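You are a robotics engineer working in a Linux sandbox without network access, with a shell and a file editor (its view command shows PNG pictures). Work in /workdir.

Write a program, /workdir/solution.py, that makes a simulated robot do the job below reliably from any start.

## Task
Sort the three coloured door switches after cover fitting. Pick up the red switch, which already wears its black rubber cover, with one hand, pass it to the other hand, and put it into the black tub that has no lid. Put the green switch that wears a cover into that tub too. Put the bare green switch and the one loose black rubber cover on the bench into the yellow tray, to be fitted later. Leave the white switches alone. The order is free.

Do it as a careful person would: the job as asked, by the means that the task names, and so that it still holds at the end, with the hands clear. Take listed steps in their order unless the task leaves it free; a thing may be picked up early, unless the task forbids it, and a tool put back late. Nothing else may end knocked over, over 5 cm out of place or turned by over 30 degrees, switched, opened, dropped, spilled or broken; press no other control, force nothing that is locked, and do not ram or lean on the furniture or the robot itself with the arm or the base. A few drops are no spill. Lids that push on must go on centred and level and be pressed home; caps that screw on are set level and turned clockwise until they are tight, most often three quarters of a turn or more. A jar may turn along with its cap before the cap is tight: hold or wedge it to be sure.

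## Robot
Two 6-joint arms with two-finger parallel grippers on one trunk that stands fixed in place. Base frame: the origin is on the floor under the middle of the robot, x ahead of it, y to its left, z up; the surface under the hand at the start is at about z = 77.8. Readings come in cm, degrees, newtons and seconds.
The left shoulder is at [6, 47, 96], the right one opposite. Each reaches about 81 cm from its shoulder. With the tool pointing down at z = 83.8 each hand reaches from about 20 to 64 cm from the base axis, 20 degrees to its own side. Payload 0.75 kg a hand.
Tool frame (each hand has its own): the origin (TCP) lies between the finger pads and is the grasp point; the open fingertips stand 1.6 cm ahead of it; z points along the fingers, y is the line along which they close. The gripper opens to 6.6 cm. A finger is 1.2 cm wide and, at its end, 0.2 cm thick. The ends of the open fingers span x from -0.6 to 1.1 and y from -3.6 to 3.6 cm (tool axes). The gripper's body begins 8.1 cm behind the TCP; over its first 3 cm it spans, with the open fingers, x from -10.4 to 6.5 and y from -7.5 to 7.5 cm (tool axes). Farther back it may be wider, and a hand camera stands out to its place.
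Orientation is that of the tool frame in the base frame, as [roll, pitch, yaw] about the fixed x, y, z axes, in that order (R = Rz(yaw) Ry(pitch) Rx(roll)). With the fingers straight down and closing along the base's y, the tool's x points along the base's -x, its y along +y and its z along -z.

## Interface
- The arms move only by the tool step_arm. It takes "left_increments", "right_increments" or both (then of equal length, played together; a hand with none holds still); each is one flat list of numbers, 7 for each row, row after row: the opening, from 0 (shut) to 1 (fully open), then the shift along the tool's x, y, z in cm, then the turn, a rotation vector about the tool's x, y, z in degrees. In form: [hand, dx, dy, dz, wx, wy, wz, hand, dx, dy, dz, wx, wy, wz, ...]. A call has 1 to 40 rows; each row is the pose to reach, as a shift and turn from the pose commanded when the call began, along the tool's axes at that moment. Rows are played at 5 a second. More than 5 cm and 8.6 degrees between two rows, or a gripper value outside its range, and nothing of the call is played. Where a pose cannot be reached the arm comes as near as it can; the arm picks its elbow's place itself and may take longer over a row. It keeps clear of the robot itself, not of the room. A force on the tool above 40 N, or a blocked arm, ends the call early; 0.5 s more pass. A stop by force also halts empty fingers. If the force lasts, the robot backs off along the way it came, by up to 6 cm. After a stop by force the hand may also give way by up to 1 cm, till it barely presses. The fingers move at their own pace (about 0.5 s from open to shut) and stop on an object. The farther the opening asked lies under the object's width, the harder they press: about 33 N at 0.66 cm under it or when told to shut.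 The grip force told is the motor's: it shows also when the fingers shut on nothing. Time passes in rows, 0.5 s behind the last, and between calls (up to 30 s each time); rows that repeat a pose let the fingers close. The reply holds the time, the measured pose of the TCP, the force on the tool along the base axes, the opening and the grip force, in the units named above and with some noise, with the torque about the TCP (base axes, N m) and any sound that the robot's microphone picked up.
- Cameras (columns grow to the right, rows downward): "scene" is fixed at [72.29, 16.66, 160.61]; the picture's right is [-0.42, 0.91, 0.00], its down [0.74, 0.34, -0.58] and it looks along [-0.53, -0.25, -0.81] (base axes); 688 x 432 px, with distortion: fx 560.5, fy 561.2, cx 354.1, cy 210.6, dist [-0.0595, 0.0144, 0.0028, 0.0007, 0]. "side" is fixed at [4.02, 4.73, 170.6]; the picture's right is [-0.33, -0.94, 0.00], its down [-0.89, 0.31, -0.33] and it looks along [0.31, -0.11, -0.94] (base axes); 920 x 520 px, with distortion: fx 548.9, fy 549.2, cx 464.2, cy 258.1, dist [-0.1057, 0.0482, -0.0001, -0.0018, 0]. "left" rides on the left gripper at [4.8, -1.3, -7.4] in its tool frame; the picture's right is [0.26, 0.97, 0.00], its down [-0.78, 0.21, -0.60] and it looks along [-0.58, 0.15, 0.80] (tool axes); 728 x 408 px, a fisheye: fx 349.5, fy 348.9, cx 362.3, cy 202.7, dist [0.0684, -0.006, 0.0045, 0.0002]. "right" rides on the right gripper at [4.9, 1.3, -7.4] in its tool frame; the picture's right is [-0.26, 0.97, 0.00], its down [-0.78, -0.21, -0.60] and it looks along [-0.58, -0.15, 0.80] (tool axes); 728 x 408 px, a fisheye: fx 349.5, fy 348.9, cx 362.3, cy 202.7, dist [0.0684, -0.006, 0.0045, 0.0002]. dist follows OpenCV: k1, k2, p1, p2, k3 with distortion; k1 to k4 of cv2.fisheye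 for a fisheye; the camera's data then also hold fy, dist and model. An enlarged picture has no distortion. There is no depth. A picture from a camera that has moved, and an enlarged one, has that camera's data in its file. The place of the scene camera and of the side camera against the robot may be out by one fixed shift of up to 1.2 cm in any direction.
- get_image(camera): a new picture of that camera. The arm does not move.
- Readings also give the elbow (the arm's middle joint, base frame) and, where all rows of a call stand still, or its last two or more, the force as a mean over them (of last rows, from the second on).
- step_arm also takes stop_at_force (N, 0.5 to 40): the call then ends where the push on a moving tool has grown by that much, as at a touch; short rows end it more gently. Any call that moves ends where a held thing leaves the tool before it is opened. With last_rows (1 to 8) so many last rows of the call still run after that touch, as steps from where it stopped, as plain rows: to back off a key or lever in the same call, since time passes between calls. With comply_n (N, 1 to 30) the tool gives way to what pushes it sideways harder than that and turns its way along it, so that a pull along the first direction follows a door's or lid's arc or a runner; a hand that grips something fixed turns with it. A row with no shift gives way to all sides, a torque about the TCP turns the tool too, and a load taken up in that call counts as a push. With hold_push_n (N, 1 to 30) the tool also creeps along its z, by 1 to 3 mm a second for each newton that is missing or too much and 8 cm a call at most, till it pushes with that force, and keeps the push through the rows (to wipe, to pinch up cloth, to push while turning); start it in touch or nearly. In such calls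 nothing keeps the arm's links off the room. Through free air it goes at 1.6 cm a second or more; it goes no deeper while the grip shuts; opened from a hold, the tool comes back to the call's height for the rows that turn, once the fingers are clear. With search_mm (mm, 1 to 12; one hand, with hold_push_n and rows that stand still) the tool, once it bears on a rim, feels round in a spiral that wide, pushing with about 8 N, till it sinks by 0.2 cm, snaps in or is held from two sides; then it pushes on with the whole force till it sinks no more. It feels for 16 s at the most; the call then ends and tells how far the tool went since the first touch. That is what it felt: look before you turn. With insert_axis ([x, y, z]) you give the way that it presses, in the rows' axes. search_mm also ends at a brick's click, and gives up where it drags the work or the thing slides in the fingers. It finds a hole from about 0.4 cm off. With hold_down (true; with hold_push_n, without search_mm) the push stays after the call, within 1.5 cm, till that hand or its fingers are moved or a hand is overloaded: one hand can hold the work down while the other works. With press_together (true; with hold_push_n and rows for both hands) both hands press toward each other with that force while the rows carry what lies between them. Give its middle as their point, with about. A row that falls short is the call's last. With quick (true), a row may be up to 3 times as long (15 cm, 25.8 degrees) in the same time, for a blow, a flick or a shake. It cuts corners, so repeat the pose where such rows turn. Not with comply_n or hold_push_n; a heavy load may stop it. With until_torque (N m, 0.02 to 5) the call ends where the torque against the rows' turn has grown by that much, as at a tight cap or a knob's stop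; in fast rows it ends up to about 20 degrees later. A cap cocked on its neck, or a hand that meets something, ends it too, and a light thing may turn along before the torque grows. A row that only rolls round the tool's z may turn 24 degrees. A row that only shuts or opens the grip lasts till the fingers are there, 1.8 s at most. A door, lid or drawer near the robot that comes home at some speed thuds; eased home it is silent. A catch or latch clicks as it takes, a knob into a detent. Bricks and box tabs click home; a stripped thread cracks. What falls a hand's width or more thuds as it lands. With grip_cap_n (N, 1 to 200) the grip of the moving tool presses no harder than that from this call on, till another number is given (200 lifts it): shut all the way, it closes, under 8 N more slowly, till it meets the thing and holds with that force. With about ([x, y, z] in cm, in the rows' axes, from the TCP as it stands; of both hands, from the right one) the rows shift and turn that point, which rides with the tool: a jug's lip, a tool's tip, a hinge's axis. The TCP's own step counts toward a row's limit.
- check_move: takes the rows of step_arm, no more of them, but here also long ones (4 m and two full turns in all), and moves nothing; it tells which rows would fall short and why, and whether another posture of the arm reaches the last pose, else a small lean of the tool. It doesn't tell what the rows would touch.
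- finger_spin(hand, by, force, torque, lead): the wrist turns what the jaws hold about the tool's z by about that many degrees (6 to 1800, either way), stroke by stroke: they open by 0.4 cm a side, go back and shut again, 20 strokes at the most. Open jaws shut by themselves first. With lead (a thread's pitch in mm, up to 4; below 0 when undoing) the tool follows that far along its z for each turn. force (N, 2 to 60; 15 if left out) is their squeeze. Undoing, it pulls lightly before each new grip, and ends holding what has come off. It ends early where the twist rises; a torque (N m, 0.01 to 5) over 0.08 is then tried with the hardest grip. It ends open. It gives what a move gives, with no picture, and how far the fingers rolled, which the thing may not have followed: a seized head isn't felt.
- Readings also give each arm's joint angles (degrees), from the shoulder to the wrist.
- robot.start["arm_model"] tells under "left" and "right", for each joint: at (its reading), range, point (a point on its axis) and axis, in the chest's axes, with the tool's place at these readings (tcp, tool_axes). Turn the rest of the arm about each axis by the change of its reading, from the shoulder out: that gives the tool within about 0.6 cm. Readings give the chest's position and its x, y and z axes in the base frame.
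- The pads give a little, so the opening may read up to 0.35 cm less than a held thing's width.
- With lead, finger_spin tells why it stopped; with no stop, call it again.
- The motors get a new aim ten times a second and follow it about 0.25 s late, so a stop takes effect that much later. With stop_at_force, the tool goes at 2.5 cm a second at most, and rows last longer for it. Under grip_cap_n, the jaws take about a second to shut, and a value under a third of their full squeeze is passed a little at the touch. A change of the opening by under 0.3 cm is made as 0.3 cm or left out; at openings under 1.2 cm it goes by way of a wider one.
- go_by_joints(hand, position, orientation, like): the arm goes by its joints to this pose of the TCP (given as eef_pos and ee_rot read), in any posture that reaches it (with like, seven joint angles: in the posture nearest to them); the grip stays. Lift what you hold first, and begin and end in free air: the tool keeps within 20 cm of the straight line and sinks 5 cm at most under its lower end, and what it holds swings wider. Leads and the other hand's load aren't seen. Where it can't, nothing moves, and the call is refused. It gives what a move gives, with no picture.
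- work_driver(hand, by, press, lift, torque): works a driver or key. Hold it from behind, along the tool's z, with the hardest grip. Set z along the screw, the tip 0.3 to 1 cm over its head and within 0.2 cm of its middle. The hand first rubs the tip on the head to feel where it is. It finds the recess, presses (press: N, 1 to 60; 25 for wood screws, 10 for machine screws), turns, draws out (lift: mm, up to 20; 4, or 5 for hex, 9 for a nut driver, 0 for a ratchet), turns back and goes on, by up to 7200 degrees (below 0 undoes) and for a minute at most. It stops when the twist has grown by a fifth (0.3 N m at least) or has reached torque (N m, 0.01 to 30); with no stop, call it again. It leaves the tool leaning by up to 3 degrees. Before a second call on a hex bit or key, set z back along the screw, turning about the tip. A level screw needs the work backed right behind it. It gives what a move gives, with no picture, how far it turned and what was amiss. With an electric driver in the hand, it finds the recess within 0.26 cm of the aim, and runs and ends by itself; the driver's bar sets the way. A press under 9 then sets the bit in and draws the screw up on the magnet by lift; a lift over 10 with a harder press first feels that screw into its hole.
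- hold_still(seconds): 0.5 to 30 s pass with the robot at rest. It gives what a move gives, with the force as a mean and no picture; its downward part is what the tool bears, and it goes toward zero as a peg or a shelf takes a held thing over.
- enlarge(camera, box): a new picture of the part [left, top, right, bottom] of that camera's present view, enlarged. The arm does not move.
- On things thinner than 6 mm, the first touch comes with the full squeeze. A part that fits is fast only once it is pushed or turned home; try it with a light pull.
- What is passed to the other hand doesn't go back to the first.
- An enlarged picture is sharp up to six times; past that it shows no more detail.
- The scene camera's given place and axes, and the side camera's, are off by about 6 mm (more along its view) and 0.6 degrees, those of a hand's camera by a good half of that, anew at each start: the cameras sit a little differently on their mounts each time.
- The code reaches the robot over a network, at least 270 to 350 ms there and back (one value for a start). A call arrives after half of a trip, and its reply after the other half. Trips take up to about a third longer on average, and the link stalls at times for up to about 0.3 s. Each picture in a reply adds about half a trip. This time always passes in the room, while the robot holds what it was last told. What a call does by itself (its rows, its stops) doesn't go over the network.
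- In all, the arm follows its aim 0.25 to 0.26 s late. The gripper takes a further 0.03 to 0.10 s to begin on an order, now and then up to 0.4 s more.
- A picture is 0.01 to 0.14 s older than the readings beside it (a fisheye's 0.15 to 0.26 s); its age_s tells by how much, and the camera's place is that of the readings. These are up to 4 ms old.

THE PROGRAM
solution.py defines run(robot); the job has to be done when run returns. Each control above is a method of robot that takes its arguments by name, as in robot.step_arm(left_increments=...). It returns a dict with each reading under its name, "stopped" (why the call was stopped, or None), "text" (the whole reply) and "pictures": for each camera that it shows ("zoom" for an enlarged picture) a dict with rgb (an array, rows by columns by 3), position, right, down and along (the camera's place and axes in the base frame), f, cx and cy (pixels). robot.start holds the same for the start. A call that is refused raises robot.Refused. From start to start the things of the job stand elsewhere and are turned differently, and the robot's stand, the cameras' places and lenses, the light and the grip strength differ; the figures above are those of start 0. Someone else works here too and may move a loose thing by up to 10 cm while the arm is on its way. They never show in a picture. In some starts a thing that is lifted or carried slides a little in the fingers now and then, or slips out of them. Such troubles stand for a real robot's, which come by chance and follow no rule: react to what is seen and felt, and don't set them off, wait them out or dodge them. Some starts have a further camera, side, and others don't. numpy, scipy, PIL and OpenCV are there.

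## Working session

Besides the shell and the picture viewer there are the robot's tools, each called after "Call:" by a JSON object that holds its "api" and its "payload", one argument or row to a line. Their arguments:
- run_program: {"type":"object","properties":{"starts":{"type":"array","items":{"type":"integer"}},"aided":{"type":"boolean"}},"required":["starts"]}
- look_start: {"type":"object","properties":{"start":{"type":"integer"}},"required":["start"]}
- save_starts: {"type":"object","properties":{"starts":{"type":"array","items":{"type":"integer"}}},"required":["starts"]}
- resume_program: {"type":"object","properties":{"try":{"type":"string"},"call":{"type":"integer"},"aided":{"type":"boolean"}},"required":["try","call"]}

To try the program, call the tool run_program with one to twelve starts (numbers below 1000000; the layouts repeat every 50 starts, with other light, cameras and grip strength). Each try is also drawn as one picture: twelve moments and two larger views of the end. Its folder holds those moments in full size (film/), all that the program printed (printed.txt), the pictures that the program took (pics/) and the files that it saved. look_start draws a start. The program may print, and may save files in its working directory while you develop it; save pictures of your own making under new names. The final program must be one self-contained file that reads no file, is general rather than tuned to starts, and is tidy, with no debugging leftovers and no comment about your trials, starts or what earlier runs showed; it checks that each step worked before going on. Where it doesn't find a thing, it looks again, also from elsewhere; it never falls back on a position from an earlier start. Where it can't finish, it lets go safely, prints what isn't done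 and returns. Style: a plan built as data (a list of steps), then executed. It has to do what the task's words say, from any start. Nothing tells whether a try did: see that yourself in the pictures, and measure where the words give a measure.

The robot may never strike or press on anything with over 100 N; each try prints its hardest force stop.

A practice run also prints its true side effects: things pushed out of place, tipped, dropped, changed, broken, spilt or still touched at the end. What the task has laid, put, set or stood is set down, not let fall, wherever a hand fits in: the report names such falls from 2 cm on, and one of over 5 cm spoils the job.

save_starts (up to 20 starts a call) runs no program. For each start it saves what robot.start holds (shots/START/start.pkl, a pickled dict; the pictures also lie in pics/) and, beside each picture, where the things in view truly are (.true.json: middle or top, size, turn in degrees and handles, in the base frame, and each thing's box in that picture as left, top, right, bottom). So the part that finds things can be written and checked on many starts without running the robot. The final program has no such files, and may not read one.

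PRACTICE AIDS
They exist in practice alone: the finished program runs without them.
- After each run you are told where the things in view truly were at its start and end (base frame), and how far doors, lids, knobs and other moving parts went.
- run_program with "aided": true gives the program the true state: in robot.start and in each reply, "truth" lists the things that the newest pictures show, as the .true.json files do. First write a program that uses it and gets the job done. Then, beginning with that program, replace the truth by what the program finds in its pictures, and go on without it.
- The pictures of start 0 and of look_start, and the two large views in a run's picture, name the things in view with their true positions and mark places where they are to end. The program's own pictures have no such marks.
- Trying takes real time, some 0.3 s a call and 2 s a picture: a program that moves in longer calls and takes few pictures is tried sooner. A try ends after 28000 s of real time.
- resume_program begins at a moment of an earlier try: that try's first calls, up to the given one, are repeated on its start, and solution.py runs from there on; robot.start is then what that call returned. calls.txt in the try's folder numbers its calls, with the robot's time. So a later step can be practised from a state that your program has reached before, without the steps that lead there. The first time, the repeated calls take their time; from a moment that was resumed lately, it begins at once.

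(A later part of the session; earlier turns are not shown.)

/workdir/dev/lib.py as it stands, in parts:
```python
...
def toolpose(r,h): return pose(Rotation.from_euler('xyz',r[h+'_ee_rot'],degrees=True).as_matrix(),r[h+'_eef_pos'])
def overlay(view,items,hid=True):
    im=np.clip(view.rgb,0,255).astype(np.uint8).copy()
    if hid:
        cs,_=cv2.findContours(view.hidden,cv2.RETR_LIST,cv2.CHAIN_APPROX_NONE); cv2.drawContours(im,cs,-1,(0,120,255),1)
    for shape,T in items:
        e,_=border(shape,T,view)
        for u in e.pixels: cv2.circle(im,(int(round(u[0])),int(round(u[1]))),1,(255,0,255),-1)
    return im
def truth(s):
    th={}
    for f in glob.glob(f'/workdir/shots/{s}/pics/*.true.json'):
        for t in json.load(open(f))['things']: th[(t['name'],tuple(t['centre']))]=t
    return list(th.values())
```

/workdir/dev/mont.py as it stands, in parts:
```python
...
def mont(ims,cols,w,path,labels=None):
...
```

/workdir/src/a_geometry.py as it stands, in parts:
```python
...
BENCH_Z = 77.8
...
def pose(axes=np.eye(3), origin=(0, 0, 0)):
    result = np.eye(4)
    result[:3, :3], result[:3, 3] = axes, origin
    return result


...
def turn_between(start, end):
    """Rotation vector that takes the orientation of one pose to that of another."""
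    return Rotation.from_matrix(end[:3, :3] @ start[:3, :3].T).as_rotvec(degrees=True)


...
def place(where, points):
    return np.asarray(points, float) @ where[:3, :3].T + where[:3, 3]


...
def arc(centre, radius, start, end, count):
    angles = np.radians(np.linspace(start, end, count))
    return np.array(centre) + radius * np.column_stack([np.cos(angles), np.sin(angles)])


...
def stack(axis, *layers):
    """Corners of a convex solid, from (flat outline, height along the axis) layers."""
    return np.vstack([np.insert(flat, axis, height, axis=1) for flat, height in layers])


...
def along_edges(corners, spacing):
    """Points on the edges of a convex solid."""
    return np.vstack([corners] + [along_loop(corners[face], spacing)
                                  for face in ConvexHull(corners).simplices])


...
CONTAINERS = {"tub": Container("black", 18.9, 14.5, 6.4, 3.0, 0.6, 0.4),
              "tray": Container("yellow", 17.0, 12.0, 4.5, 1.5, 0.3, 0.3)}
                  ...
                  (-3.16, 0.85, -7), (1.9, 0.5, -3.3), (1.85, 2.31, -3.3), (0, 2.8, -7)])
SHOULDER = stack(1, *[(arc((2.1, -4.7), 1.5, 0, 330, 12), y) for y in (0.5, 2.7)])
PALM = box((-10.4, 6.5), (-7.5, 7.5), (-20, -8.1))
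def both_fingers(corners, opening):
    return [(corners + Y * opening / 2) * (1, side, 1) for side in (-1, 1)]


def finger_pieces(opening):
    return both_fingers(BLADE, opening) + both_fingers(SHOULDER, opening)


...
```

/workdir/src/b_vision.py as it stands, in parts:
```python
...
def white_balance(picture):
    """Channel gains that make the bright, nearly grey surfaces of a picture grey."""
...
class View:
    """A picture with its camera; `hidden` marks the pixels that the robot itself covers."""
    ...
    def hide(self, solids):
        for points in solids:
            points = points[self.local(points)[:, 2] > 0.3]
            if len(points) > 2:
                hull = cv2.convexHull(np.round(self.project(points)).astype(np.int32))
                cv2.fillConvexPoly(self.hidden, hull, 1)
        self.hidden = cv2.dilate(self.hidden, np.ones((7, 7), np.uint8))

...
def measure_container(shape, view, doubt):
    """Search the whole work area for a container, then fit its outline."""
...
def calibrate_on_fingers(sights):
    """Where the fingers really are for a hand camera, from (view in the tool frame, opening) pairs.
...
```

```bash
cd /workdir && cat dev/lib.py dev/mont.py dev/base.py dev/t1.py; cat solution.py | head -150
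```

```text
import sys, glob, pickle, json, time
sys.path.insert(0,'/workdir/dev')
from mont import mont
exec(''.join(open(f).read() for f in sorted(glob.glob('/workdir/src/*.py'))))
np.set_printoptions(precision=2,suppress=True,linewidth=200)
def toolpose(r,h): return pose(Rotation.from_euler('xyz',r[h+'_ee_rot'],degrees=True).as_matrix(),r[h+'_eef_pos'])
def overlay(view,items,hid=True):
    im=np.clip(view.rgb,0,255).astype(np.uint8).copy()
    if hid:
        cs,_=cv2.findContours(view.hidden,cv2.RETR_LIST,cv2.CHAIN_APPROX_NONE); cv2.drawContours(im,cs,-1,(0,120,255),1)
    for shape,T in items:
        e,_=border(shape,T,view)
        for u in e.pixels: cv2.circle(im,(int(round(u[0])),int(round(u[1]))),1,(255,0,255),-1)
    return im
def truth(s):
    th={}
    for f in glob.glob(f'/workdir/shots/{s}/pics/*.true.json'):
        for t in json.load(open(f))['things']: th[(t['name'],tuple(t['centre']))]=t
    return list(th.values())
import cv2, numpy as np
def mont(ims,cols,w,path,labels=None):
    out=[]
    h=max(int(i.shape[0]*w/i.shape[1]) for i in ims)
    for k,i in enumerate(ims):
        j=cv2.resize(i,(w,int(i.shape[0]*w/i.shape[1])),interpolation=cv2.INTER_AREA); c=np.zeros((h,w,3),np.uint8); c[:j.shape[0]]=j
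        cv2.putText(c,str(labels[k] if labels else k),(4,16),0,0.5,(255,0,255),1); out.append(c)
    while len(out)%cols: out.append(np.zeros_like(out[0]))
    cv2.imwrite(path,np.vstack([np.hstack(out[i:i+cols]) for i in range(0,len(out),cols)])[...,::-1])
import numpy as np, cv2, pickle, time
from scipy.spatial.transform import Rotation as Rot

def pose_of(r, hand):
    return np.array(r[hand+'_eef_pos'],float), Rot.from_euler('xyz', r[hand+'_ee_rot'], degrees=True).as_matrix()
def down(yaw=0., pitch=0.):
    return Rot.from_euler('z',yaw,degrees=True).as_matrix() @ Rot.from_euler('y',pitch,degrees=True).as_matrix() @ np.diag([-1.,1,-1])
class Bot:
    def __init__(s, robot):
        s.robot=robot; s.r=robot.start; s.grip={'left':1.,'right':1.}; s.log=[]
    def rec(s,tag,r):
        s.log.append((tag,r)); s.r=r if 'left_eef_pos' in r else s.r
        return r
    def rows(s,hand,p,R,step=3.,turn=6.,hold=0):
        p0,R0=pose_of(s.r,hand)
        d=R0.T@(np.array(p,float)-p0); w=np.degrees(Rot.from_matrix(R0.T@R).as_rotvec())
        n=int(max(1,np.ceil(np.linalg.norm(d)/step),np.ceil(np.linalg.norm(w)/turn)))
        out=[]
        for i in list(range(1,n+1))+[n]*hold:
            out+= [s.grip[hand]]+list(d*i/n)+list(w*i/n)
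        return [float(x) for x in out]
    def move(s,hand,p,R,step=3.,turn=6.,hold=0,**kw):
        r=s.robot.step_arm(**{hand+'_increments':s.rows(hand,p,R,step,turn,hold)},**kw)
        s.rec('move',r)
        p1,R1=pose_of(r,hand)
        print(f"t={r['clock']} {hand} to {np.round(p,2)} err {np.round(p1-p,2)} rot {np.round(np.degrees(Rot.from_matrix(R1@R.T).as_rotvec()),1)} F {r[hand+'_ft_force']} w {r[hand+'_gripper_width']} stop {r['stopped']} pics {list(r.get('pictures',{}))}")
        return r
    def setgrip(s,hand,g,n=4,**kw):
        s.grip[hand]=g
        r=s.rec('grip',s.robot.step_arm(**{hand+'_increments':[g,0,0,0,0,0,0]*n},**kw))
        print('grip',hand,g,r[hand+'_gripper_width'],r[hand+'_grasp_force'],r['stopped'])
        return r
    def pic(s,cam):
        return s.rec('pic_'+cam,s.robot.get_image(camera=cam))
    def save(s):
        pickle.dump(s.log,open('log.pkl','wb'))

class Kin:
    J=[0,1,3,4,5,6]
    def __init__(s,start,hand):
        m=start['arm_model'][hand]; c=np.array(start['chest position'])
        s.q0=np.array(m['at'])[s.J]; s.pt=np.array(m['point'])[s.J]+c
        s.ax=np.array(m['axis'])[s.J]; s.ax/=np.linalg.norm(s.ax,axis=1)[:,None]
        s.p0=np.array(m['tcp'])+c; s.R0=Rot.from_matrix(np.array(m['tool_axes']).T).as_matrix()
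        s.rng=np.array(m['range'])[s.J]
    def fk(s,q):
        R=np.eye(3); t=np.zeros(3); axs=[]; pts=[]
        for a,p,d in zip(s.ax,s.pt,np.radians(q-s.q0)):
            axs.append(R@a); pts.append(R@p+t)
            Ri=Rot.from_rotvec(a*d).as_matrix()
            t=t+R@(p-Ri@p); R=R@Ri
        P=R@s.p0+t; axs=np.array(axs)
        Jm=np.vstack([np.cross(axs,P-np.array(pts)).T,axs.T])
        return P,R@s.R0,Jm
    def ik(s,p,R,q):
        q=np.array(q,float)
        for _ in range(60):
            P,Rq,Jm=s.fk(q)
            e=np.r_[p-P,20*Rot.from_matrix(R@Rq.T).as_rotvec()]
            if np.linalg.norm(e)<1e-3: break
            Jm=Jm*np.r_[1,1,1,20,20,20][:,None]
            dq=np.degrees(np.linalg.solve(Jm.T@Jm+1e-2*np.eye(6),Jm.T@e))
            q=q+dq*min(1,15/np.abs(dq).max())
        return q,np.linalg.norm(e)

def project(cam,P):
    M=np.array([cam['right'],cam['down'],cam['along']]); q=(np.asarray(P,float)-cam['position'])@M.T
    x,y,z=q[...,0],q[...,1],q[...,2]; fy=cam.get('fy',cam['f']); d=cam.get('dist')
    if cam.get('model')=='fisheye':
        r=np.hypot(x,y)+1e-12; t=np.arctan2(r,z); t2=t*t
        s=t*(1+t2*(d[0]+t2*(d[1]+t2*(d[2]+t2*d[3]))))/r; x,y=x*s,y*s
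    else:
        x,y=x/z,y/z
        if d is not None:
            r2=x*x+y*y; s=1+r2*(d[0]+r2*(d[1]+r2*d[4]))
            x,y=x*s+2*d[2]*x*y+d[3]*(r2+2*x*x), y*s+d[2]*(r2+2*y*y)+2*d[3]*x*y
    return np.stack([cam['f']*x+cam['cx'],fy*y+cam['cy']],-1)
def roll(deg): return Rot.from_euler('x',deg,degrees=True).as_matrix()
from lib import *
ims=[]; res=[]
t0=time.time()
for s in range(40):
    st=pickle.load(open(f'shots/{s}/start.pkl','rb'))
    for h in ('left','right'):
        p=st['pictures'][h]; T=toolpose(st,h)
        v=View(p,white_balance(p)); v.pose=inv(T)@v.pose
        W,q=calibrate_on_fingers([(v,6.6)])
        res.append(np.r_[turn_between(np.eye(4),W),W[:3,3],q])
        if q<0.6: print(s,h,res[-1])
        if s<6:
            v.pose=inv(W)@v.pose; v.hide([along_edges(x,0.5) for x in finger_pieces(6.6)]); ims.append(overlay(v,[]))
res=np.array(res); print(res.mean(0),res.std(0),res.min(0),res.max(0),time.time()-t0)
mont(ims,3,600,'view/a.png')
import numpy as np, cv2, pickle, time
from scipy.spatial.transform import Rotation as Rot

def pose_of(r, hand):
    return np.array(r[hand+'_eef_pos'],float), Rot.from_euler('xyz', r[hand+'_ee_rot'], degrees=True).as_matrix()
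def down(yaw=0., pitch=0.):
    return Rot.from_euler('z',yaw,degrees=True).as_matrix() @ Rot.from_euler('y',pitch,degrees=True).as_matrix() @ np.diag([-1.,1,-1])
class Bot:
    def __init__(s, robot):
        s.robot=robot; s.r=robot.start; s.grip={'left':1.,'right':1.}; s.log=[]
    def rec(s,tag,r):
        s.log.append((tag,r)); s.r=r if 'left_eef_pos' in r else s.r
        return r
    def rows(s,hand,p,R,step=3.,turn=6.,hold=0):
        p0,R0=pose_of(s.r,hand)
        d=R0.T@(np.array(p,float)-p0); w=np.degrees(Rot.from_matrix(R0.T@R).as_rotvec())
        n=int(max(1,np.ceil(np.linalg.norm(d)/step),np.ceil(np.linalg.norm(w)/turn)))
        out=[]
        for i in list(range(1,n+1))+[n]*hold:
            out+= [s.grip[hand]]+list(d*i/n)+list(w*i/n)
        return [float(x) for x in out]
    def move(s,hand,p,R,step=3.,turn=6.,hold=0,**kw):
        r=s.robot.step_arm(**{hand+'_increments':s.rows(hand,p,R,step,turn,hold)},**kw)
        s.rec('move',r)
        p1,R1=pose_of(r,hand)
        print(f"t={r['clock']} {hand} to {np.round(p,2)} err {np.round(p1-p,2)} rot {np.round(np.degrees(Rot.from_matrix(R1@R.T).as_rotvec()),1)} F {r[hand+'_ft_force']} w {r[hand+'_gripper_width']} stop {r['stopped']} pics {list(r.get('pictures',{}))}")
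        return r
    def setgrip(s,hand,g,n=4,**kw):
        s.grip[hand]=g
        r=s.rec('grip',s.robot.step_arm(**{hand+'_increments':[g,0,0,0,0,0,0]*n},**kw))
        print('grip',hand,g,r[hand+'_gripper_width'],r[hand+'_grasp_force'],r['stopped'])
        return r
    def pic(s,cam):
        return s.rec('pic_'+cam,s.robot.get_image(camera=cam))
    def save(s):
        pickle.dump(s.log,open('log.pkl','wb'))

class Kin:
    J=[0,1,3,4,5,6]
    def __init__(s,start,hand):
        m=start['arm_model'][hand]; c=np.array(start['chest position'])
        s.q0=np.array(m['at'])[s.J]; s.pt=np.array(m['point'])[s.J]+c
        s.ax=np.array(m['axis'])[s.J]; s.ax/=np.linalg.norm(s.ax,axis=1)[:,None]
        s.p0=np.array(m['tcp'])+c; s.R0=Rot.from_matrix(np.array(m['tool_axes']).T).as_matrix()
        s.rng=np.array(m['range'])[s.J]
    def fk(s,q):
        R=np.eye(3); t=np.zeros(3); axs=[]; pts=[]
        for a,p,d in zip(s.ax,s.pt,np.radians(q-s.q0)):
            axs.append(R@a); pts.append(R@p+t)
            Ri=Rot.from_rotvec(a*d).as_matrix()
            t=t+R@(p-Ri@p); R=R@Ri
        P=R@s.p0+t; axs=np.array(axs)
        Jm=np.vstack([np.cross(axs,P-np.array(pts)).T,axs.T])
        return P,R@s.R0,Jm
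    def ik(s,p,R,q):
        q=np.array(q,float)
        for _ in range(60):
            P,Rq,Jm=s.fk(q)
            e=np.r_[p-P,20*Rot.from_matrix(R@Rq.T).as_rotvec()]
            if np.linalg.norm(e)<1e-3: break
            Jm=Jm*np.r_[1,1,1,20,20,20][:,None]
            dq=np.degrees(np.linalg.solve(Jm.T@Jm+1e-2*np.eye(6),Jm.T@e))
            q=q+dq*min(1,15/np.abs(dq).max())
        return q,np.linalg.norm(e)

def project(cam,P):
    M=np.array([cam['right'],cam['down'],cam['along']]); q=(np.asarray(P,float)-cam['position'])@M.T
    x,y,z=q[...,0],q[...,1],q[...,2]; fy=cam.get('fy',cam['f']); d=cam.get('dist')
    if cam.get('model')=='fisheye':
        r=np.hypot(x,y)+1e-12; t=np.arctan2(r,z); t2=t*t
        s=t*(1+t2*(d[0]+t2*(d[1]+t2*(d[2]+t2*d[3]))))/r; x,y=x*s,y*s
    else:
        x,y=x/z,y/z
        if d is not None:
            r2=x*x+y*y; s=1+r2*(d[0]+r2*(d[1]+r2*d[4]))
            x,y=x*s+2*d[2]*x*y+d[3]*(r2+2*x*x), y*s+d[2]*(r2+2*y*y)+2*d[3]*x*y
    return np.stack([cam['f']*x+cam['cx'],fy*y+cam['cy']],-1)
def roll(deg): return Rot.from_euler('x',deg,degrees=True).as_matrix()
def run(robot):
    b=Bot(robot); b.rec('start',robot.start)
    def zoom(h,P,half,tag):
        r=b.pic(h); u,v=project(r['pictures'][h],P)
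        u=np.clip(u,half,728-half); v=np.clip(v,half,408-half)
        b.rec('zoom_'+tag,robot.enlarge(camera=h,box=[int(u-half),int(v-half),int(u+half),int(v+half)]))
    def view(h,P,R,tag,d=7):
        p=np.array(P)-R[:,2]*d+R[:,0]*2
        b.move(h,p,R); b.move(h,p,R,hold=1); zoom(h,P,125,tag)
    try:
        b.move('left',[30,30,105],down())
        for yaw,pit in ((0,0),(-90,0),(-90,20),(90,10),(45,25),(-150,10)):
            R=down(yaw,pit)
            print(robot.check_move(right_increments=b.rows('right',[36,-23,90],R))['text'])
            if yaw==-150:
                b.move('right',[36,-23,92],down(-60))
            view('right',[35.5,-23.4,78.9],R,'red',9)
        b.move('right',[32,-35,100],down(-60)); b.move('right',[32,-35,100],down())
        for yaw,pit in ((0,0),(90,0),(90,25),(-80,0),(20,25)):
            view('left',[30.8,5.6,78.7],down(yaw,pit),'bare',9)
            view('left',[30,-4.4,78.7],down(yaw,pit),'cover',10)
        b.move('left',[34,25,100],down())
        for h,p in (('left',[32,40,92]),('right',[32,-38,92])):
            b.move(h,p,down())
            for g in (1,.75,.5,.25,0):
                b.setgrip(h,g); b.pic(h)
                b.rec('zoom_finger'+h,robot.enlarge(camera=h,box=[200,40,530,250]))
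            b.setgrip(h,.5)
        b.move('right',[36,-20,97],down(-90))
        b.move('right',[36,-2,95],roll(40)@down(-90))
        b.move('left',[36,16,104],roll(-50)@down())
        for d in (14,9,5,3.6):
            Rl=roll(-50)@down()
            for k in range(2): b.move('left',np.array([36,-2,95])-Rl[:,2]*d,Rl)
            b.pic('left'); b.pic('right')
        print(b.r['text'])
        b.pic('scene'); b.pic('side')
        r=b.pic('scene'); u,v=project(r['pictures']['scene'],[36,0,100])
        b.rec('zoom_hands',robot.enlarge(camera='scene',box=[int(u-170),int(max(0,v-130)),int(u+170),int(v+110)]))
    finally:
        b.save()
```

View /workdir/start0/pics/000_scene.png

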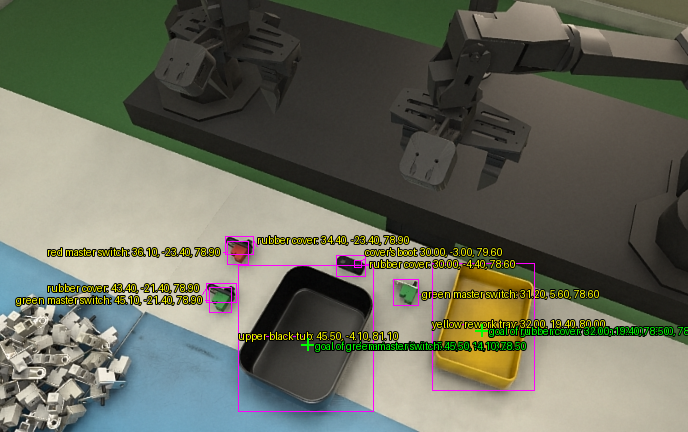

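View /workdir/view/a.png

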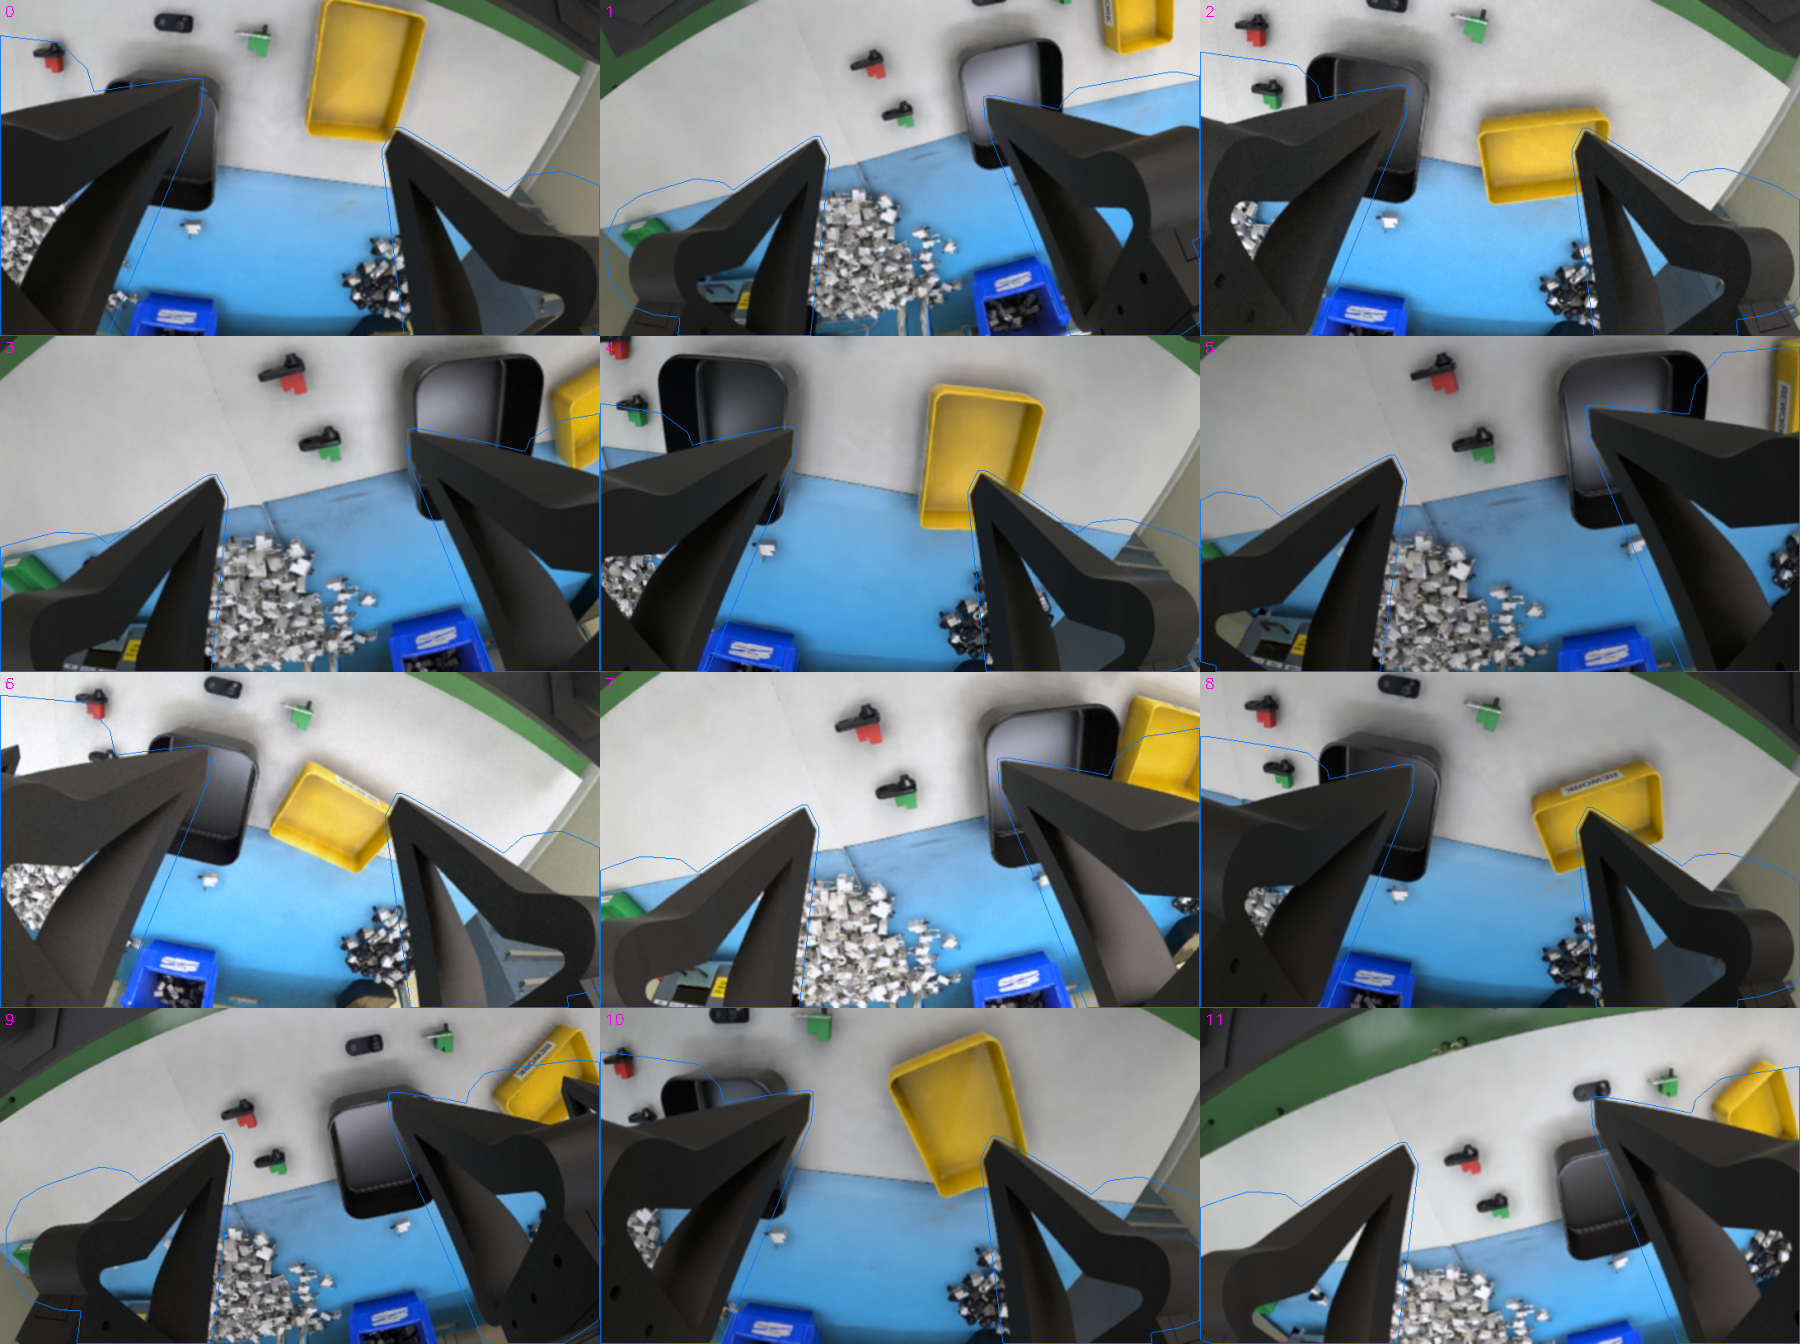

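```bash
cd /workdir && python3 - <<'E'
import json,glob
for f in sorted(glob.glob('shots/0/pics/*.true.json'))[:4]:
    d=json.load(open(f)); print(f, d.keys())
    if 'scene' in f:
        for t in d['things']: print(t)
E
ls shots/0/pics; python3 - <<'E'
import pickle
st=pickle.load(open('/workdir/shots/0/start.pkl','rb'))
print(st.keys()); print(st['arm_model']); print({k:[kk for kk in v] for k,v in st['pictures'].items()})
E
```

```text
shots/0/pics/000_left.true.json dict_keys(['time_s', 'things'])
shots/0/pics/000_right.true.json dict_keys(['time_s', 'things'])
shots/0/pics/000_scene.true.json dict_keys(['time_s', 'things'])
{'name': 'red master switch', 'centre': [36.1, -23.4, 78.9], 'size': [4.5, 1.8, 2.8], 'yaw': -90.0, 'tilt': 90, 'foot_top_z': [78.0, 79.8], 'box': [227, 241, 248, 264]}
{'name': 'upper black tub', 'centre': [45.5, -4.1, 81.1], 'size': [14.5, 18.9, 6.3], 'yaw': -90.0, 'tilt': 1, 'foot_top_z': [77.8, 84.3], 'box': [238, 265, 373, 411]}
{'name': 'green master switch', 'centre': [45.1, -21.4, 78.9], 'size': [4.5, 1.8, 2.8], 'yaw': -90.0, 'tilt': 90, 'foot_top_z': [78.0, 79.8], 'box': [209, 287, 231, 312]}
{'name': 'green master switch', 'centre': [31.2, 5.6, 78.6], 'size': [4.5, 1.8, 2.8], 'yaw': -90.0, 'tilt': 85, 'foot_top_z': [77.6, 79.6], 'box': [393, 279, 418, 305]}
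{'name': 'yellow rework tray', 'centre': [32.0, 19.4, 80.0], 'size': [17.0, 12.0, 4.5], 'yaw': 5.0, 'tilt': 0, 'foot_top_z': [77.8, 82.3], 'box': [432, 263, 534, 390]}
{'name': 'rubber cover', 'centre': [30.0, -4.4, 78.6], 'size': [5.0, 2.2, 1.5], 'yaw': -90.0, 'tilt': 0, 'foot_top_z': [77.8, 79.3], 'box': [336, 255, 365, 276]}
{'name': 'switch plunger', 'centre': [29.3, 7.0, 78.7], 'handles': [[28.7, 7.0, 78.8]], 'moves': 'slides', 'axis': [1.0, 0.0, -0.08], 'now': 0.0, 'shut_open': [0.0, 0.8]}
{'name': "cover's boot", 'centre': [30.0, -3.0, 79.6], 'handles': [[30.0, -3.0, 79.8]], 'moves': 'slides', 'axis': [0.0, 0.0, -1.0], 'now': 0.0, 'shut_open': [0.0, 0.4], 'box': [354, 260, 361, 267]}
{'name': "cover's boot", 'centre': [33.4, -22.0, 78.9], 'handles': [[33.2, -22.0, 78.9]], 'moves': 'slides', 'axis': [1.0, 0.0, 0.0], 'now': 0.0, 'shut_open': [0.0, 0.4]}
{'name': 'rubber cover', 'centre': [34.4, -23.4, 78.9], 'size': [5.0, 2.2, 1.5], 'yaw': -90.0, 'tilt': 90, 'foot_top_z': [77.8, 80.0], 'box': [225, 236, 253, 254]}
{'name': 'rubber cover', 'centre': [43.4, -21.4, 78.9], 'size': [5.0, 2.2, 1.5], 'yaw': -90.0, 'tilt': 90, 'foot_top_z': [77.8, 80.0], 'box': [206, 283, 236, 302]}
shots/0/pics/000_side.true.json dict_keys(['time_s', 'things'])
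000_left.json
000_left.png
000_left.true.json
000_right.json
000_right.png
000_right.true.json
000_scene.json
000_scene.png
000_scene.true.json
000_side.json
000_side.png
000_side.true.json
dict_keys(['stopped', 'text', 'clock', 'left_eef_pos', 'left_ee_rot', 'left_ft_force', 'left_moment', 'left_gripper_width', 'left_grasp_force', 'left_joint angles', 'left_elbow', 'right_eef_pos', 'right_ee_rot', 'right_ft_force', 'right_moment', 'right_gripper_width', 'right_grasp_force', 'right_joint angles', 'right_elbow', 'chest position', 'chest axes', 'pictures', 'arm_model'])
{'left': {'at': [60.59, 18.37, 0.0, 61.9, 0.05, 100.41, 60.53], 'range': [[-175.0, 175.0], [-104.0, 70.0], [0.0, 0.0], [2.0, 178.0], [-175.0, 175.0], [-105.0, 126.0], [-175.0, 175.0]], 'point': [[6.0, 47.0, -4.81], [6.0, 47.0, 0.0], [6.0, 47.0, 0.0], [13.42, 33.84, 26.59], [23.1, 16.67, 29.97], [27.94, 8.08, 31.66], [27.87, 8.19, 21.19]], 'axis': [[0.0, 0.0, -1.0], [0.8712, 0.491, 0.0], [0.0, 0.0, 0.0], [0.8712, 0.491, 0.0], [-0.484, 0.8586, -0.1689], [0.8712, 0.4909, -0.0008], [0.0066, -0.0101, 0.9999]], 'slides': [False, False, False, False, False, False, False], 'tcp': [27.81, 8.28, 11.69], 'tool_axes': [[-1.0, 0.0005, 0.0058], [0.0005, 1.0, 0.01], [-0.0058, 0.01, -0.9999]]}, 'right': {'at': [49.8, 6.14, 0.0, 71.27, 0.04, 103.06, 49.65], 'range': [[-175.0, 175.0], [-104.0, 70.0], [0.0, 0.0], [2.0, 178.0], [-175.0, 175.0], [-105.0, 126.0], [-175.0, 175.0]], 'point': [[6.0, -47.0, -4.8], [6.0, -47.0, 0.0], [6.0, -47.0, 0.0], [11.89, -40.03, 29.19], [24.49, -25.12, 33.55], [30.79, -17.67, 35.73], [30.73, -17.73, 25.26]], 'axis': [[0.0, 0.0, 1.0], [-0.7637, 0.6455, 0.0], [0.0, 0.0, 0.0], [-0.7637, 0.6455, 0.0], [0.63, 0.7454, 0.2181], [-0.7638, 0.6454, 0.0008], [-0.0058, -0.0057, -1.0]], 'slides': [False, False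, False, False, False, False, False], 'tcp': [30.68, -17.78, 15.76], 'tool_axes': [[-1.0, -0.0018, 0.005], [-0.0018, 1.0, -0.0057], [-0.005, -0.0057, -1.0]]}}
{'scene': ['position', 'right', 'down', 'along', 'f', 'cx', 'cy', 'fy', 'dist', 'model', 'age_s', 'rgb'], 'right': ['position', 'right', 'down', 'along', 'f', 'cx', 'cy', 'fy', 'dist', 'model', 'age_s', 'rgb'], 'left': ['position', 'right', 'down', 'along', 'f', 'cx', 'cy', 'fy', 'dist', 'model', 'age_s', 'rgb'], 'side': ['position', 'right', 'down', 'along', 'f', 'cx', 'cy', 'fy', 'dist', 'model', 'age_s', 'rgb']}
```

```bash
cd /workdir && cat > dev/t2.py <<'E'
from lib import *
from scipy.optimize import minimize
log=pickle.load(open('runs/005_start0/log.pkl','rb'))
print([t for t,_ in log])
S={'left':[],'right':[]}
last=None
for i,(t,r) in enumerate(log):
    if 'left_eef_pos' in r: last=r
    if t.startswith('pic_') and i+1<len(log) and log[i+1][0].startswith('zoom_finger'):
        h=t[4:]; p=r['pictures'][h]; v=View(p,white_balance(p)); v.pose=inv(toolpose(last,h))@v.pose
        S[h].append((v,last[h+'_gripper_width']))
ims=[]
for h in S:
    W,q=calibrate_on_fingers(S[h]); print(h,W[:3,3],turn_between(np.eye(4),W),q,[o for _,o in S[h]])
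    for v,o in S[h]:
        v.pose=inv(W)@v.pose
pickle.dump({h:[(v.rgb,v.pose,v.focal,v.middle,v.dist,o) for v,o in S[h]] for h in S},open('/tmp/fing.pkl','wb'))
def sh(p): return stack(1,*[(arc((p[0],p[1]),p[2],0,330,12),y) for y in (p[3],p[4])])
for p in ([1.4,-4.7,1.2,0.9,2.5],):
  for h in S:
    for v,o in S[h]:
        v.hidden[:]=0
        v.hide([along_edges(x,0.5) for x in both_fingers(BLADE,o)+both_fingers(sh(p),o)]); ims.append(overlay(v,[]))
mont(ims,3,600,'view/a.png')
E
python3 dev/t2.py
```

```text
['start', 'move', 'move', 'move', 'pic_right', 'zoom_red', 'move', 'move', 'pic_right', 'zoom_red', 'move', 'move', 'pic_right', 'zoom_red', 'move', 'move', 'pic_right', 'zoom_red', 'move', 'move', 'pic_right', 'zoom_red', 'move', 'move', 'move', 'pic_right', 'zoom_red', 'move', 'move', 'move', 'move', 'pic_left', 'zoom_bare', 'move', 'move', 'pic_left', 'zoom_cover', 'move', 'move', 'pic_left', 'zoom_bare', 'move', 'move', 'pic_left', 'zoom_cover', 'move', 'move', 'pic_left', 'zoom_bare', 'move', 'move', 'pic_left', 'zoom_cover', 'move', 'move', 'pic_left', 'zoom_bare', 'move', 'move', 'pic_left', 'zoom_cover', 'move', 'move', 'pic_left', 'zoom_bare', 'move', 'move', 'pic_left', 'zoom_cover', 'move', 'move', 'grip', 'pic_left', 'zoom_fingerleft', 'grip', 'pic_left', 'zoom_fingerleft', 'grip', 'pic_left', 'zoom_fingerleft', 'grip', 'pic_left', 'zoom_fingerleft', 'grip', 'pic_left', 'zoom_fingerleft', 'grip', 'move', 'grip', 'pic_right', 'zoom_fingerright', 'grip', 'pic_right', 'zoom_fingerright', 'grip', 'pic_right', 'zoom_fingerright', 'grip', 'pic_right', 'zoom_fingerright', 'grip', 'pic_right', 'zoom_fingerright', 'grip', 'move', 'move', 'move', 'move', 'move', 'pic_left', 'pic_right', 'move', 'move', 'pic_left', 'pic_right', 'move', 'move', 'pic_left', 'pic_right',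 'move', 'move', 'pic_left', 'pic_right', 'pic_scene', 'pic_side', 'pic_scene', 'zoom_hands']
left [ 0.35 -0.13 -0.55] [-0.09 -0.32 -0.03] 0.8742249778565102 [6.59, 5.0, 3.29, 1.7, 0.0]
right [-0.82 -0.03  0.62] [ 0.08 -0.01 -0.18] 0.872745490981964 [6.59, 5.0, 3.29, 1.59, 0.0]
```

View /workdir/view/a.png

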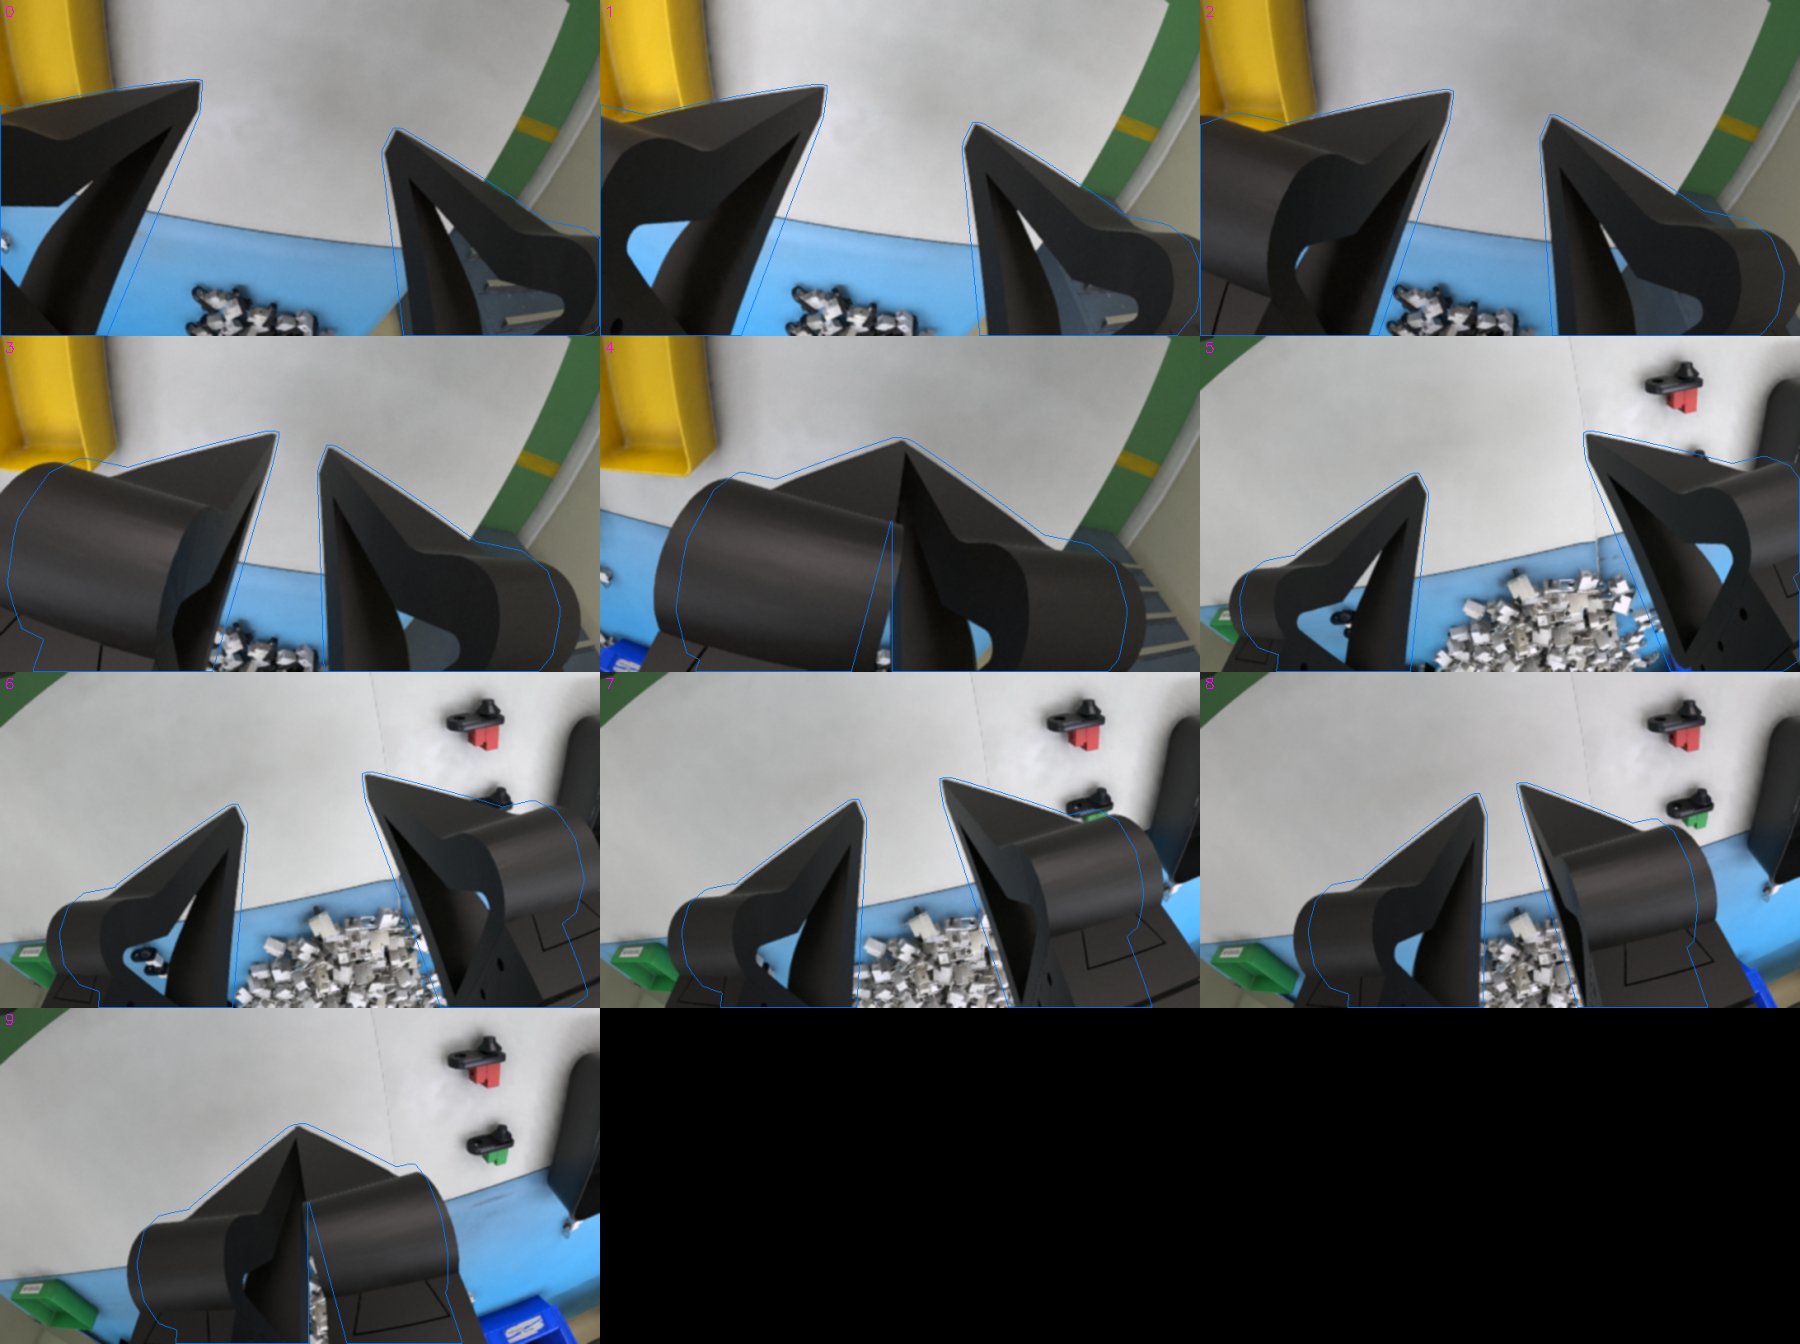

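```bash
cd /workdir && python3 - <<'E'
p='src/a_geometry.py'; s=open(p).read()
s=s.replace('''SHOULDER = stack(1, *[(arc((2.1, -4.7), 1.5, 0, 330, 12), y) for y in (0.5, 2.7)])''','''SHOULDER = stack(1, *[(np.vstack([arc((1.4, -4.7), 1.2, -60, 120, 7), [(1.6, -8), (-3, -8)]]), y)
                      for y in (0.85, 2.85)])''')
open(p,'w').write(s)
E
cat > dev/t3.py <<'E'
from lib import *
# containers from every start picture against the truth
import sys
S=range(int(sys.argv[1]),int(sys.argv[2]))
ims=[];lab=[]
t0=time.time(); n=0
for s in S:
    st=pickle.load(open(f'shots/{s}/start.pkl','rb')); th=truth(s)
    for cam,p in st['pictures'].items():
        v=View(p,white_balance(p))
        if cam in('left','right'):
            T=toolpose(st,cam); v.pose=inv(T)@v.pose
            W,q=calibrate_on_fingers([(v,6.6)]); v.pose=T@inv(W)@v.pose
            v.hide([place(T,along_edges(x,0.5)) for x in finger_pieces(6.6)])
        items=[]; out=f'{s} {cam:6s}'
        for name,key in (('tub','upper black tub'),('tray','yellow rework tray')):
            t=[t for t in th if t['name']==key][0]
            f=measure_container(CONTAINERS[name],v,(1,1,20,5,5,0.3) ); n+=1
            yaw=np.degrees(np.arctan2(f.pose[1,0],f.pose[0,0])); ty=t['yaw']+(90 if name=='tub' else 0)
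            out+=f" | {name} d {f.pose[:2,3]-t['centre'][:2]} z {f.pose[2,3]-BENCH_Z:.1f} yaw {(yaw-ty+90)%180-90:.0f} sc {f.score:.2f} seen {f.seen:.2f}"
            items.append((CONTAINERS[name],f.pose))
        print(out); ims.append(overlay(v,items)); lab.append(f'{s} {cam}')
print((time.time()-t0)/n)
mont(ims[:16],4,490,'view/a.png',lab)
E
python3 dev/t3.py 0 8
```

```text
0 scene  | tub d [-1.01  0.1 ] z -0.1 yaw 0 sc 0.87 seen 1.00 | tray d [-1.2   0.05] z 0.1 yaw 0 sc 0.93 seen 1.00
0 right  | tub d [-0.42 -0.81] z -0.0 yaw 1 sc 0.82 seen 0.77 | tray d [-0.79 -1.78] z -0.0 yaw 1 sc 0.68 seen 0.46
0 left   | tub d [ 1.28 -1.58] z 0.1 yaw 7 sc 0.73 seen 0.54 | tray d [-0.3  -1.75] z -0.2 yaw 4 sc 0.97 seen 0.81
0 side   | tub d [ 0.45 -0.12] z 0.1 yaw 0 sc 0.94 seen 0.79 | tray d [0.28 0.17] z 0.1 yaw -0 sc 0.59 seen 1.00
1 scene  | tub d [-1.53 -2.2 ] z 0.1 yaw 0 sc 0.71 seen 0.97 | tray d [-1.5  -1.36] z 0.2 yaw -0 sc 0.73 seen 1.00
1 right  | tub d [-1.16 -0.4 ] z -0.1 yaw -1 sc 0.53 seen 0.74 | tray d [ 2.38 -1.55] z 0.0 yaw 89 sc 0.92 seen 0.32
1 left   | tub d [ 1.23 -1.55] z 0.1 yaw 1 sc 0.66 seen 0.55 | tray d [ 0.86 -1.34] z 0.3 yaw 0 sc 0.85 seen 0.80
1 side   | tub d [ 0.81 -0.33] z 0.1 yaw -0 sc 1.00 seen 1.00 | tray d [ 0.76 -0.22] z 0.2 yaw -0 sc 0.83 seen 1.00
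2 scene  | tub d [-1.53  0.96] z 0.2 yaw 1 sc 0.82 seen 0.98 | tray d [-1.77  1.51] z 0.1 yaw -0 sc 0.68 seen 1.00
2 right  | tub d [0.34 0.76] z 0.2 yaw -2 sc 0.85 seen 0.65 | tray d [  5.77 -66.84] z -0.0 yaw -89 sc 0.00 seen 0.43
2 left   | tub d [ 1.12 -0.05] z 0.1 yaw 1 sc 0.64 seen 0.62 | tray d [0.03 0.21] z -0.1 yaw 2 sc 0.76 seen 0.84
2 side   | tub d [-0.31 -0.76] z 0.1 yaw -1 sc 0.95 seen 0.82 | tray d [-0.41 -0.41] z 0.1 yaw -0 sc 0.65 seen 1.00
3 scene  | tub d [-0.42  0.88] z 0.1 yaw 0 sc 0.72 seen 1.00 | tray d [-0.31  1.67] z 0.1 yaw -0 sc 0.77 seen 1.00
3 right  | tub d [-0.49 -0.34] z -0.3 yaw -1 sc 0.61 seen 0.73 | tray d [-0.11 -0.32] z -0.0 yaw -3 sc 0.81 seen 0.36
3 left   | tub d [-0.95 -0.49] z 0.1 yaw -2 sc 0.90 seen 0.73 | tray d [-0.03 -0.54] z 0.1 yaw -2 sc 0.81 seen 0.85
3 side   | tub d [ 0.42 -0.39] z 0.0 yaw -1 sc 0.99 seen 1.00 | tray d [ 0.61 -0.27] z 0.1 yaw -0 sc 0.96 seen 1.00
4 scene  | tub d [-0.48  0.36] z 0.0 yaw 0 sc 0.99 seen 1.00 | tray d [-0.54  0.52] z -0.0 yaw 1 sc 0.90 seen 1.00
4 right  | tub d [ 0.23 -0.58] z 0.3 yaw -0 sc 0.86 seen 0.71 | tray d [ 0.64 -0.41] z -0.0 yaw -0 sc 0.59 seen 0.58
4 left   | tub d [-1.27 -0.27] z -0.1 yaw -0 sc 0.91 seen 0.73 | tray d [-0.62 -0.37] z -0.1 yaw -1 sc 0.83 seen 0.82
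4 side   | tub d [-1.14  1.79] z 0.0 yaw -0 sc 0.87 seen 1.00 | tray d [-1.29  2.08] z -0.0 yaw 0 sc 0.96 seen 1.00
5 scene  | tub d [0.09 0.95] z 0.1 yaw -0 sc 0.96 seen 1.00 | tray d [-0.03  1.24] z 0.0 yaw 0 sc 0.95 seen 1.00
5 right  | tub d [ 3.94 -1.03] z 0.0 yaw 1 sc 0.97 seen 0.48 | tray d [ 2.13 -1.92] z -0.0 yaw 1 sc 0.69 seen 0.45
5 left   | tub d [2.19 2.17] z 0.0 yaw 7 sc 0.79 seen 0.50 | tray d [-1.07  1.02] z 0.2 yaw 7 sc 0.92 seen 0.87
5 side   | tub d [ 0.83 -0.66] z 0.1 yaw -0 sc 0.91 seen 1.00 | tray d [ 0.75 -0.25] z 0.1 yaw 0 sc 0.96 seen 1.00
6 scene  | tub d [-0.07  0.39] z -0.0 yaw -1 sc 0.98 seen 1.00 | tray d [0.03 0.3 ] z -0.0 yaw -0 sc 0.96 seen 1.00
6 right  | tub d [ 0.11 -1.8 ] z -0.3 yaw -7 sc 0.69 seen 0.70 | tray d [ 4.76 -1.72] z 0.0 yaw -8 sc 0.74 seen 0.20
6 left   | tub d [-0.61 -0.75] z -0.1 yaw 3 sc 0.61 seen 0.61 | tray d [-1.42 -0.76] z -0.3 yaw 1 sc 0.79 seen 0.76
6 side   | tub d [-0.03 -0.37] z 0.0 yaw -1 sc 0.84 seen 1.00 | tray d [-0.21 -0.29] z -0.0 yaw 0 sc 0.60 seen 1.00
7 scene  | tub d [ 0.65 -0.2 ] z 0.2 yaw 0 sc 0.75 seen 0.99 | tray d [-0.41  0.43] z 0.0 yaw 1 sc 0.78 seen 1.00
7 right  | tub d [-0.91 -1.42] z -0.4 yaw -2 sc 0.65 seen 0.78 | tray d [ 2.9  -3.04] z 0.0 yaw 90 sc 0.71 seen 0.37
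7 left   | tub d [ 0.41 -0.53] z 0.1 yaw 2 sc 0.69 seen 0.65 | tray d [-0.37 -0.54] z -0.1 yaw 2 sc 0.79 seen 0.78
7 side   | tub d [ 0.06 -0.25] z 0.0 yaw -0 sc 0.99 seen 0.93 | tray d [ 0.01 -0.04] z -0.0 yaw 1 sc 0.80 seen 1.00
0.15415800735354424
```

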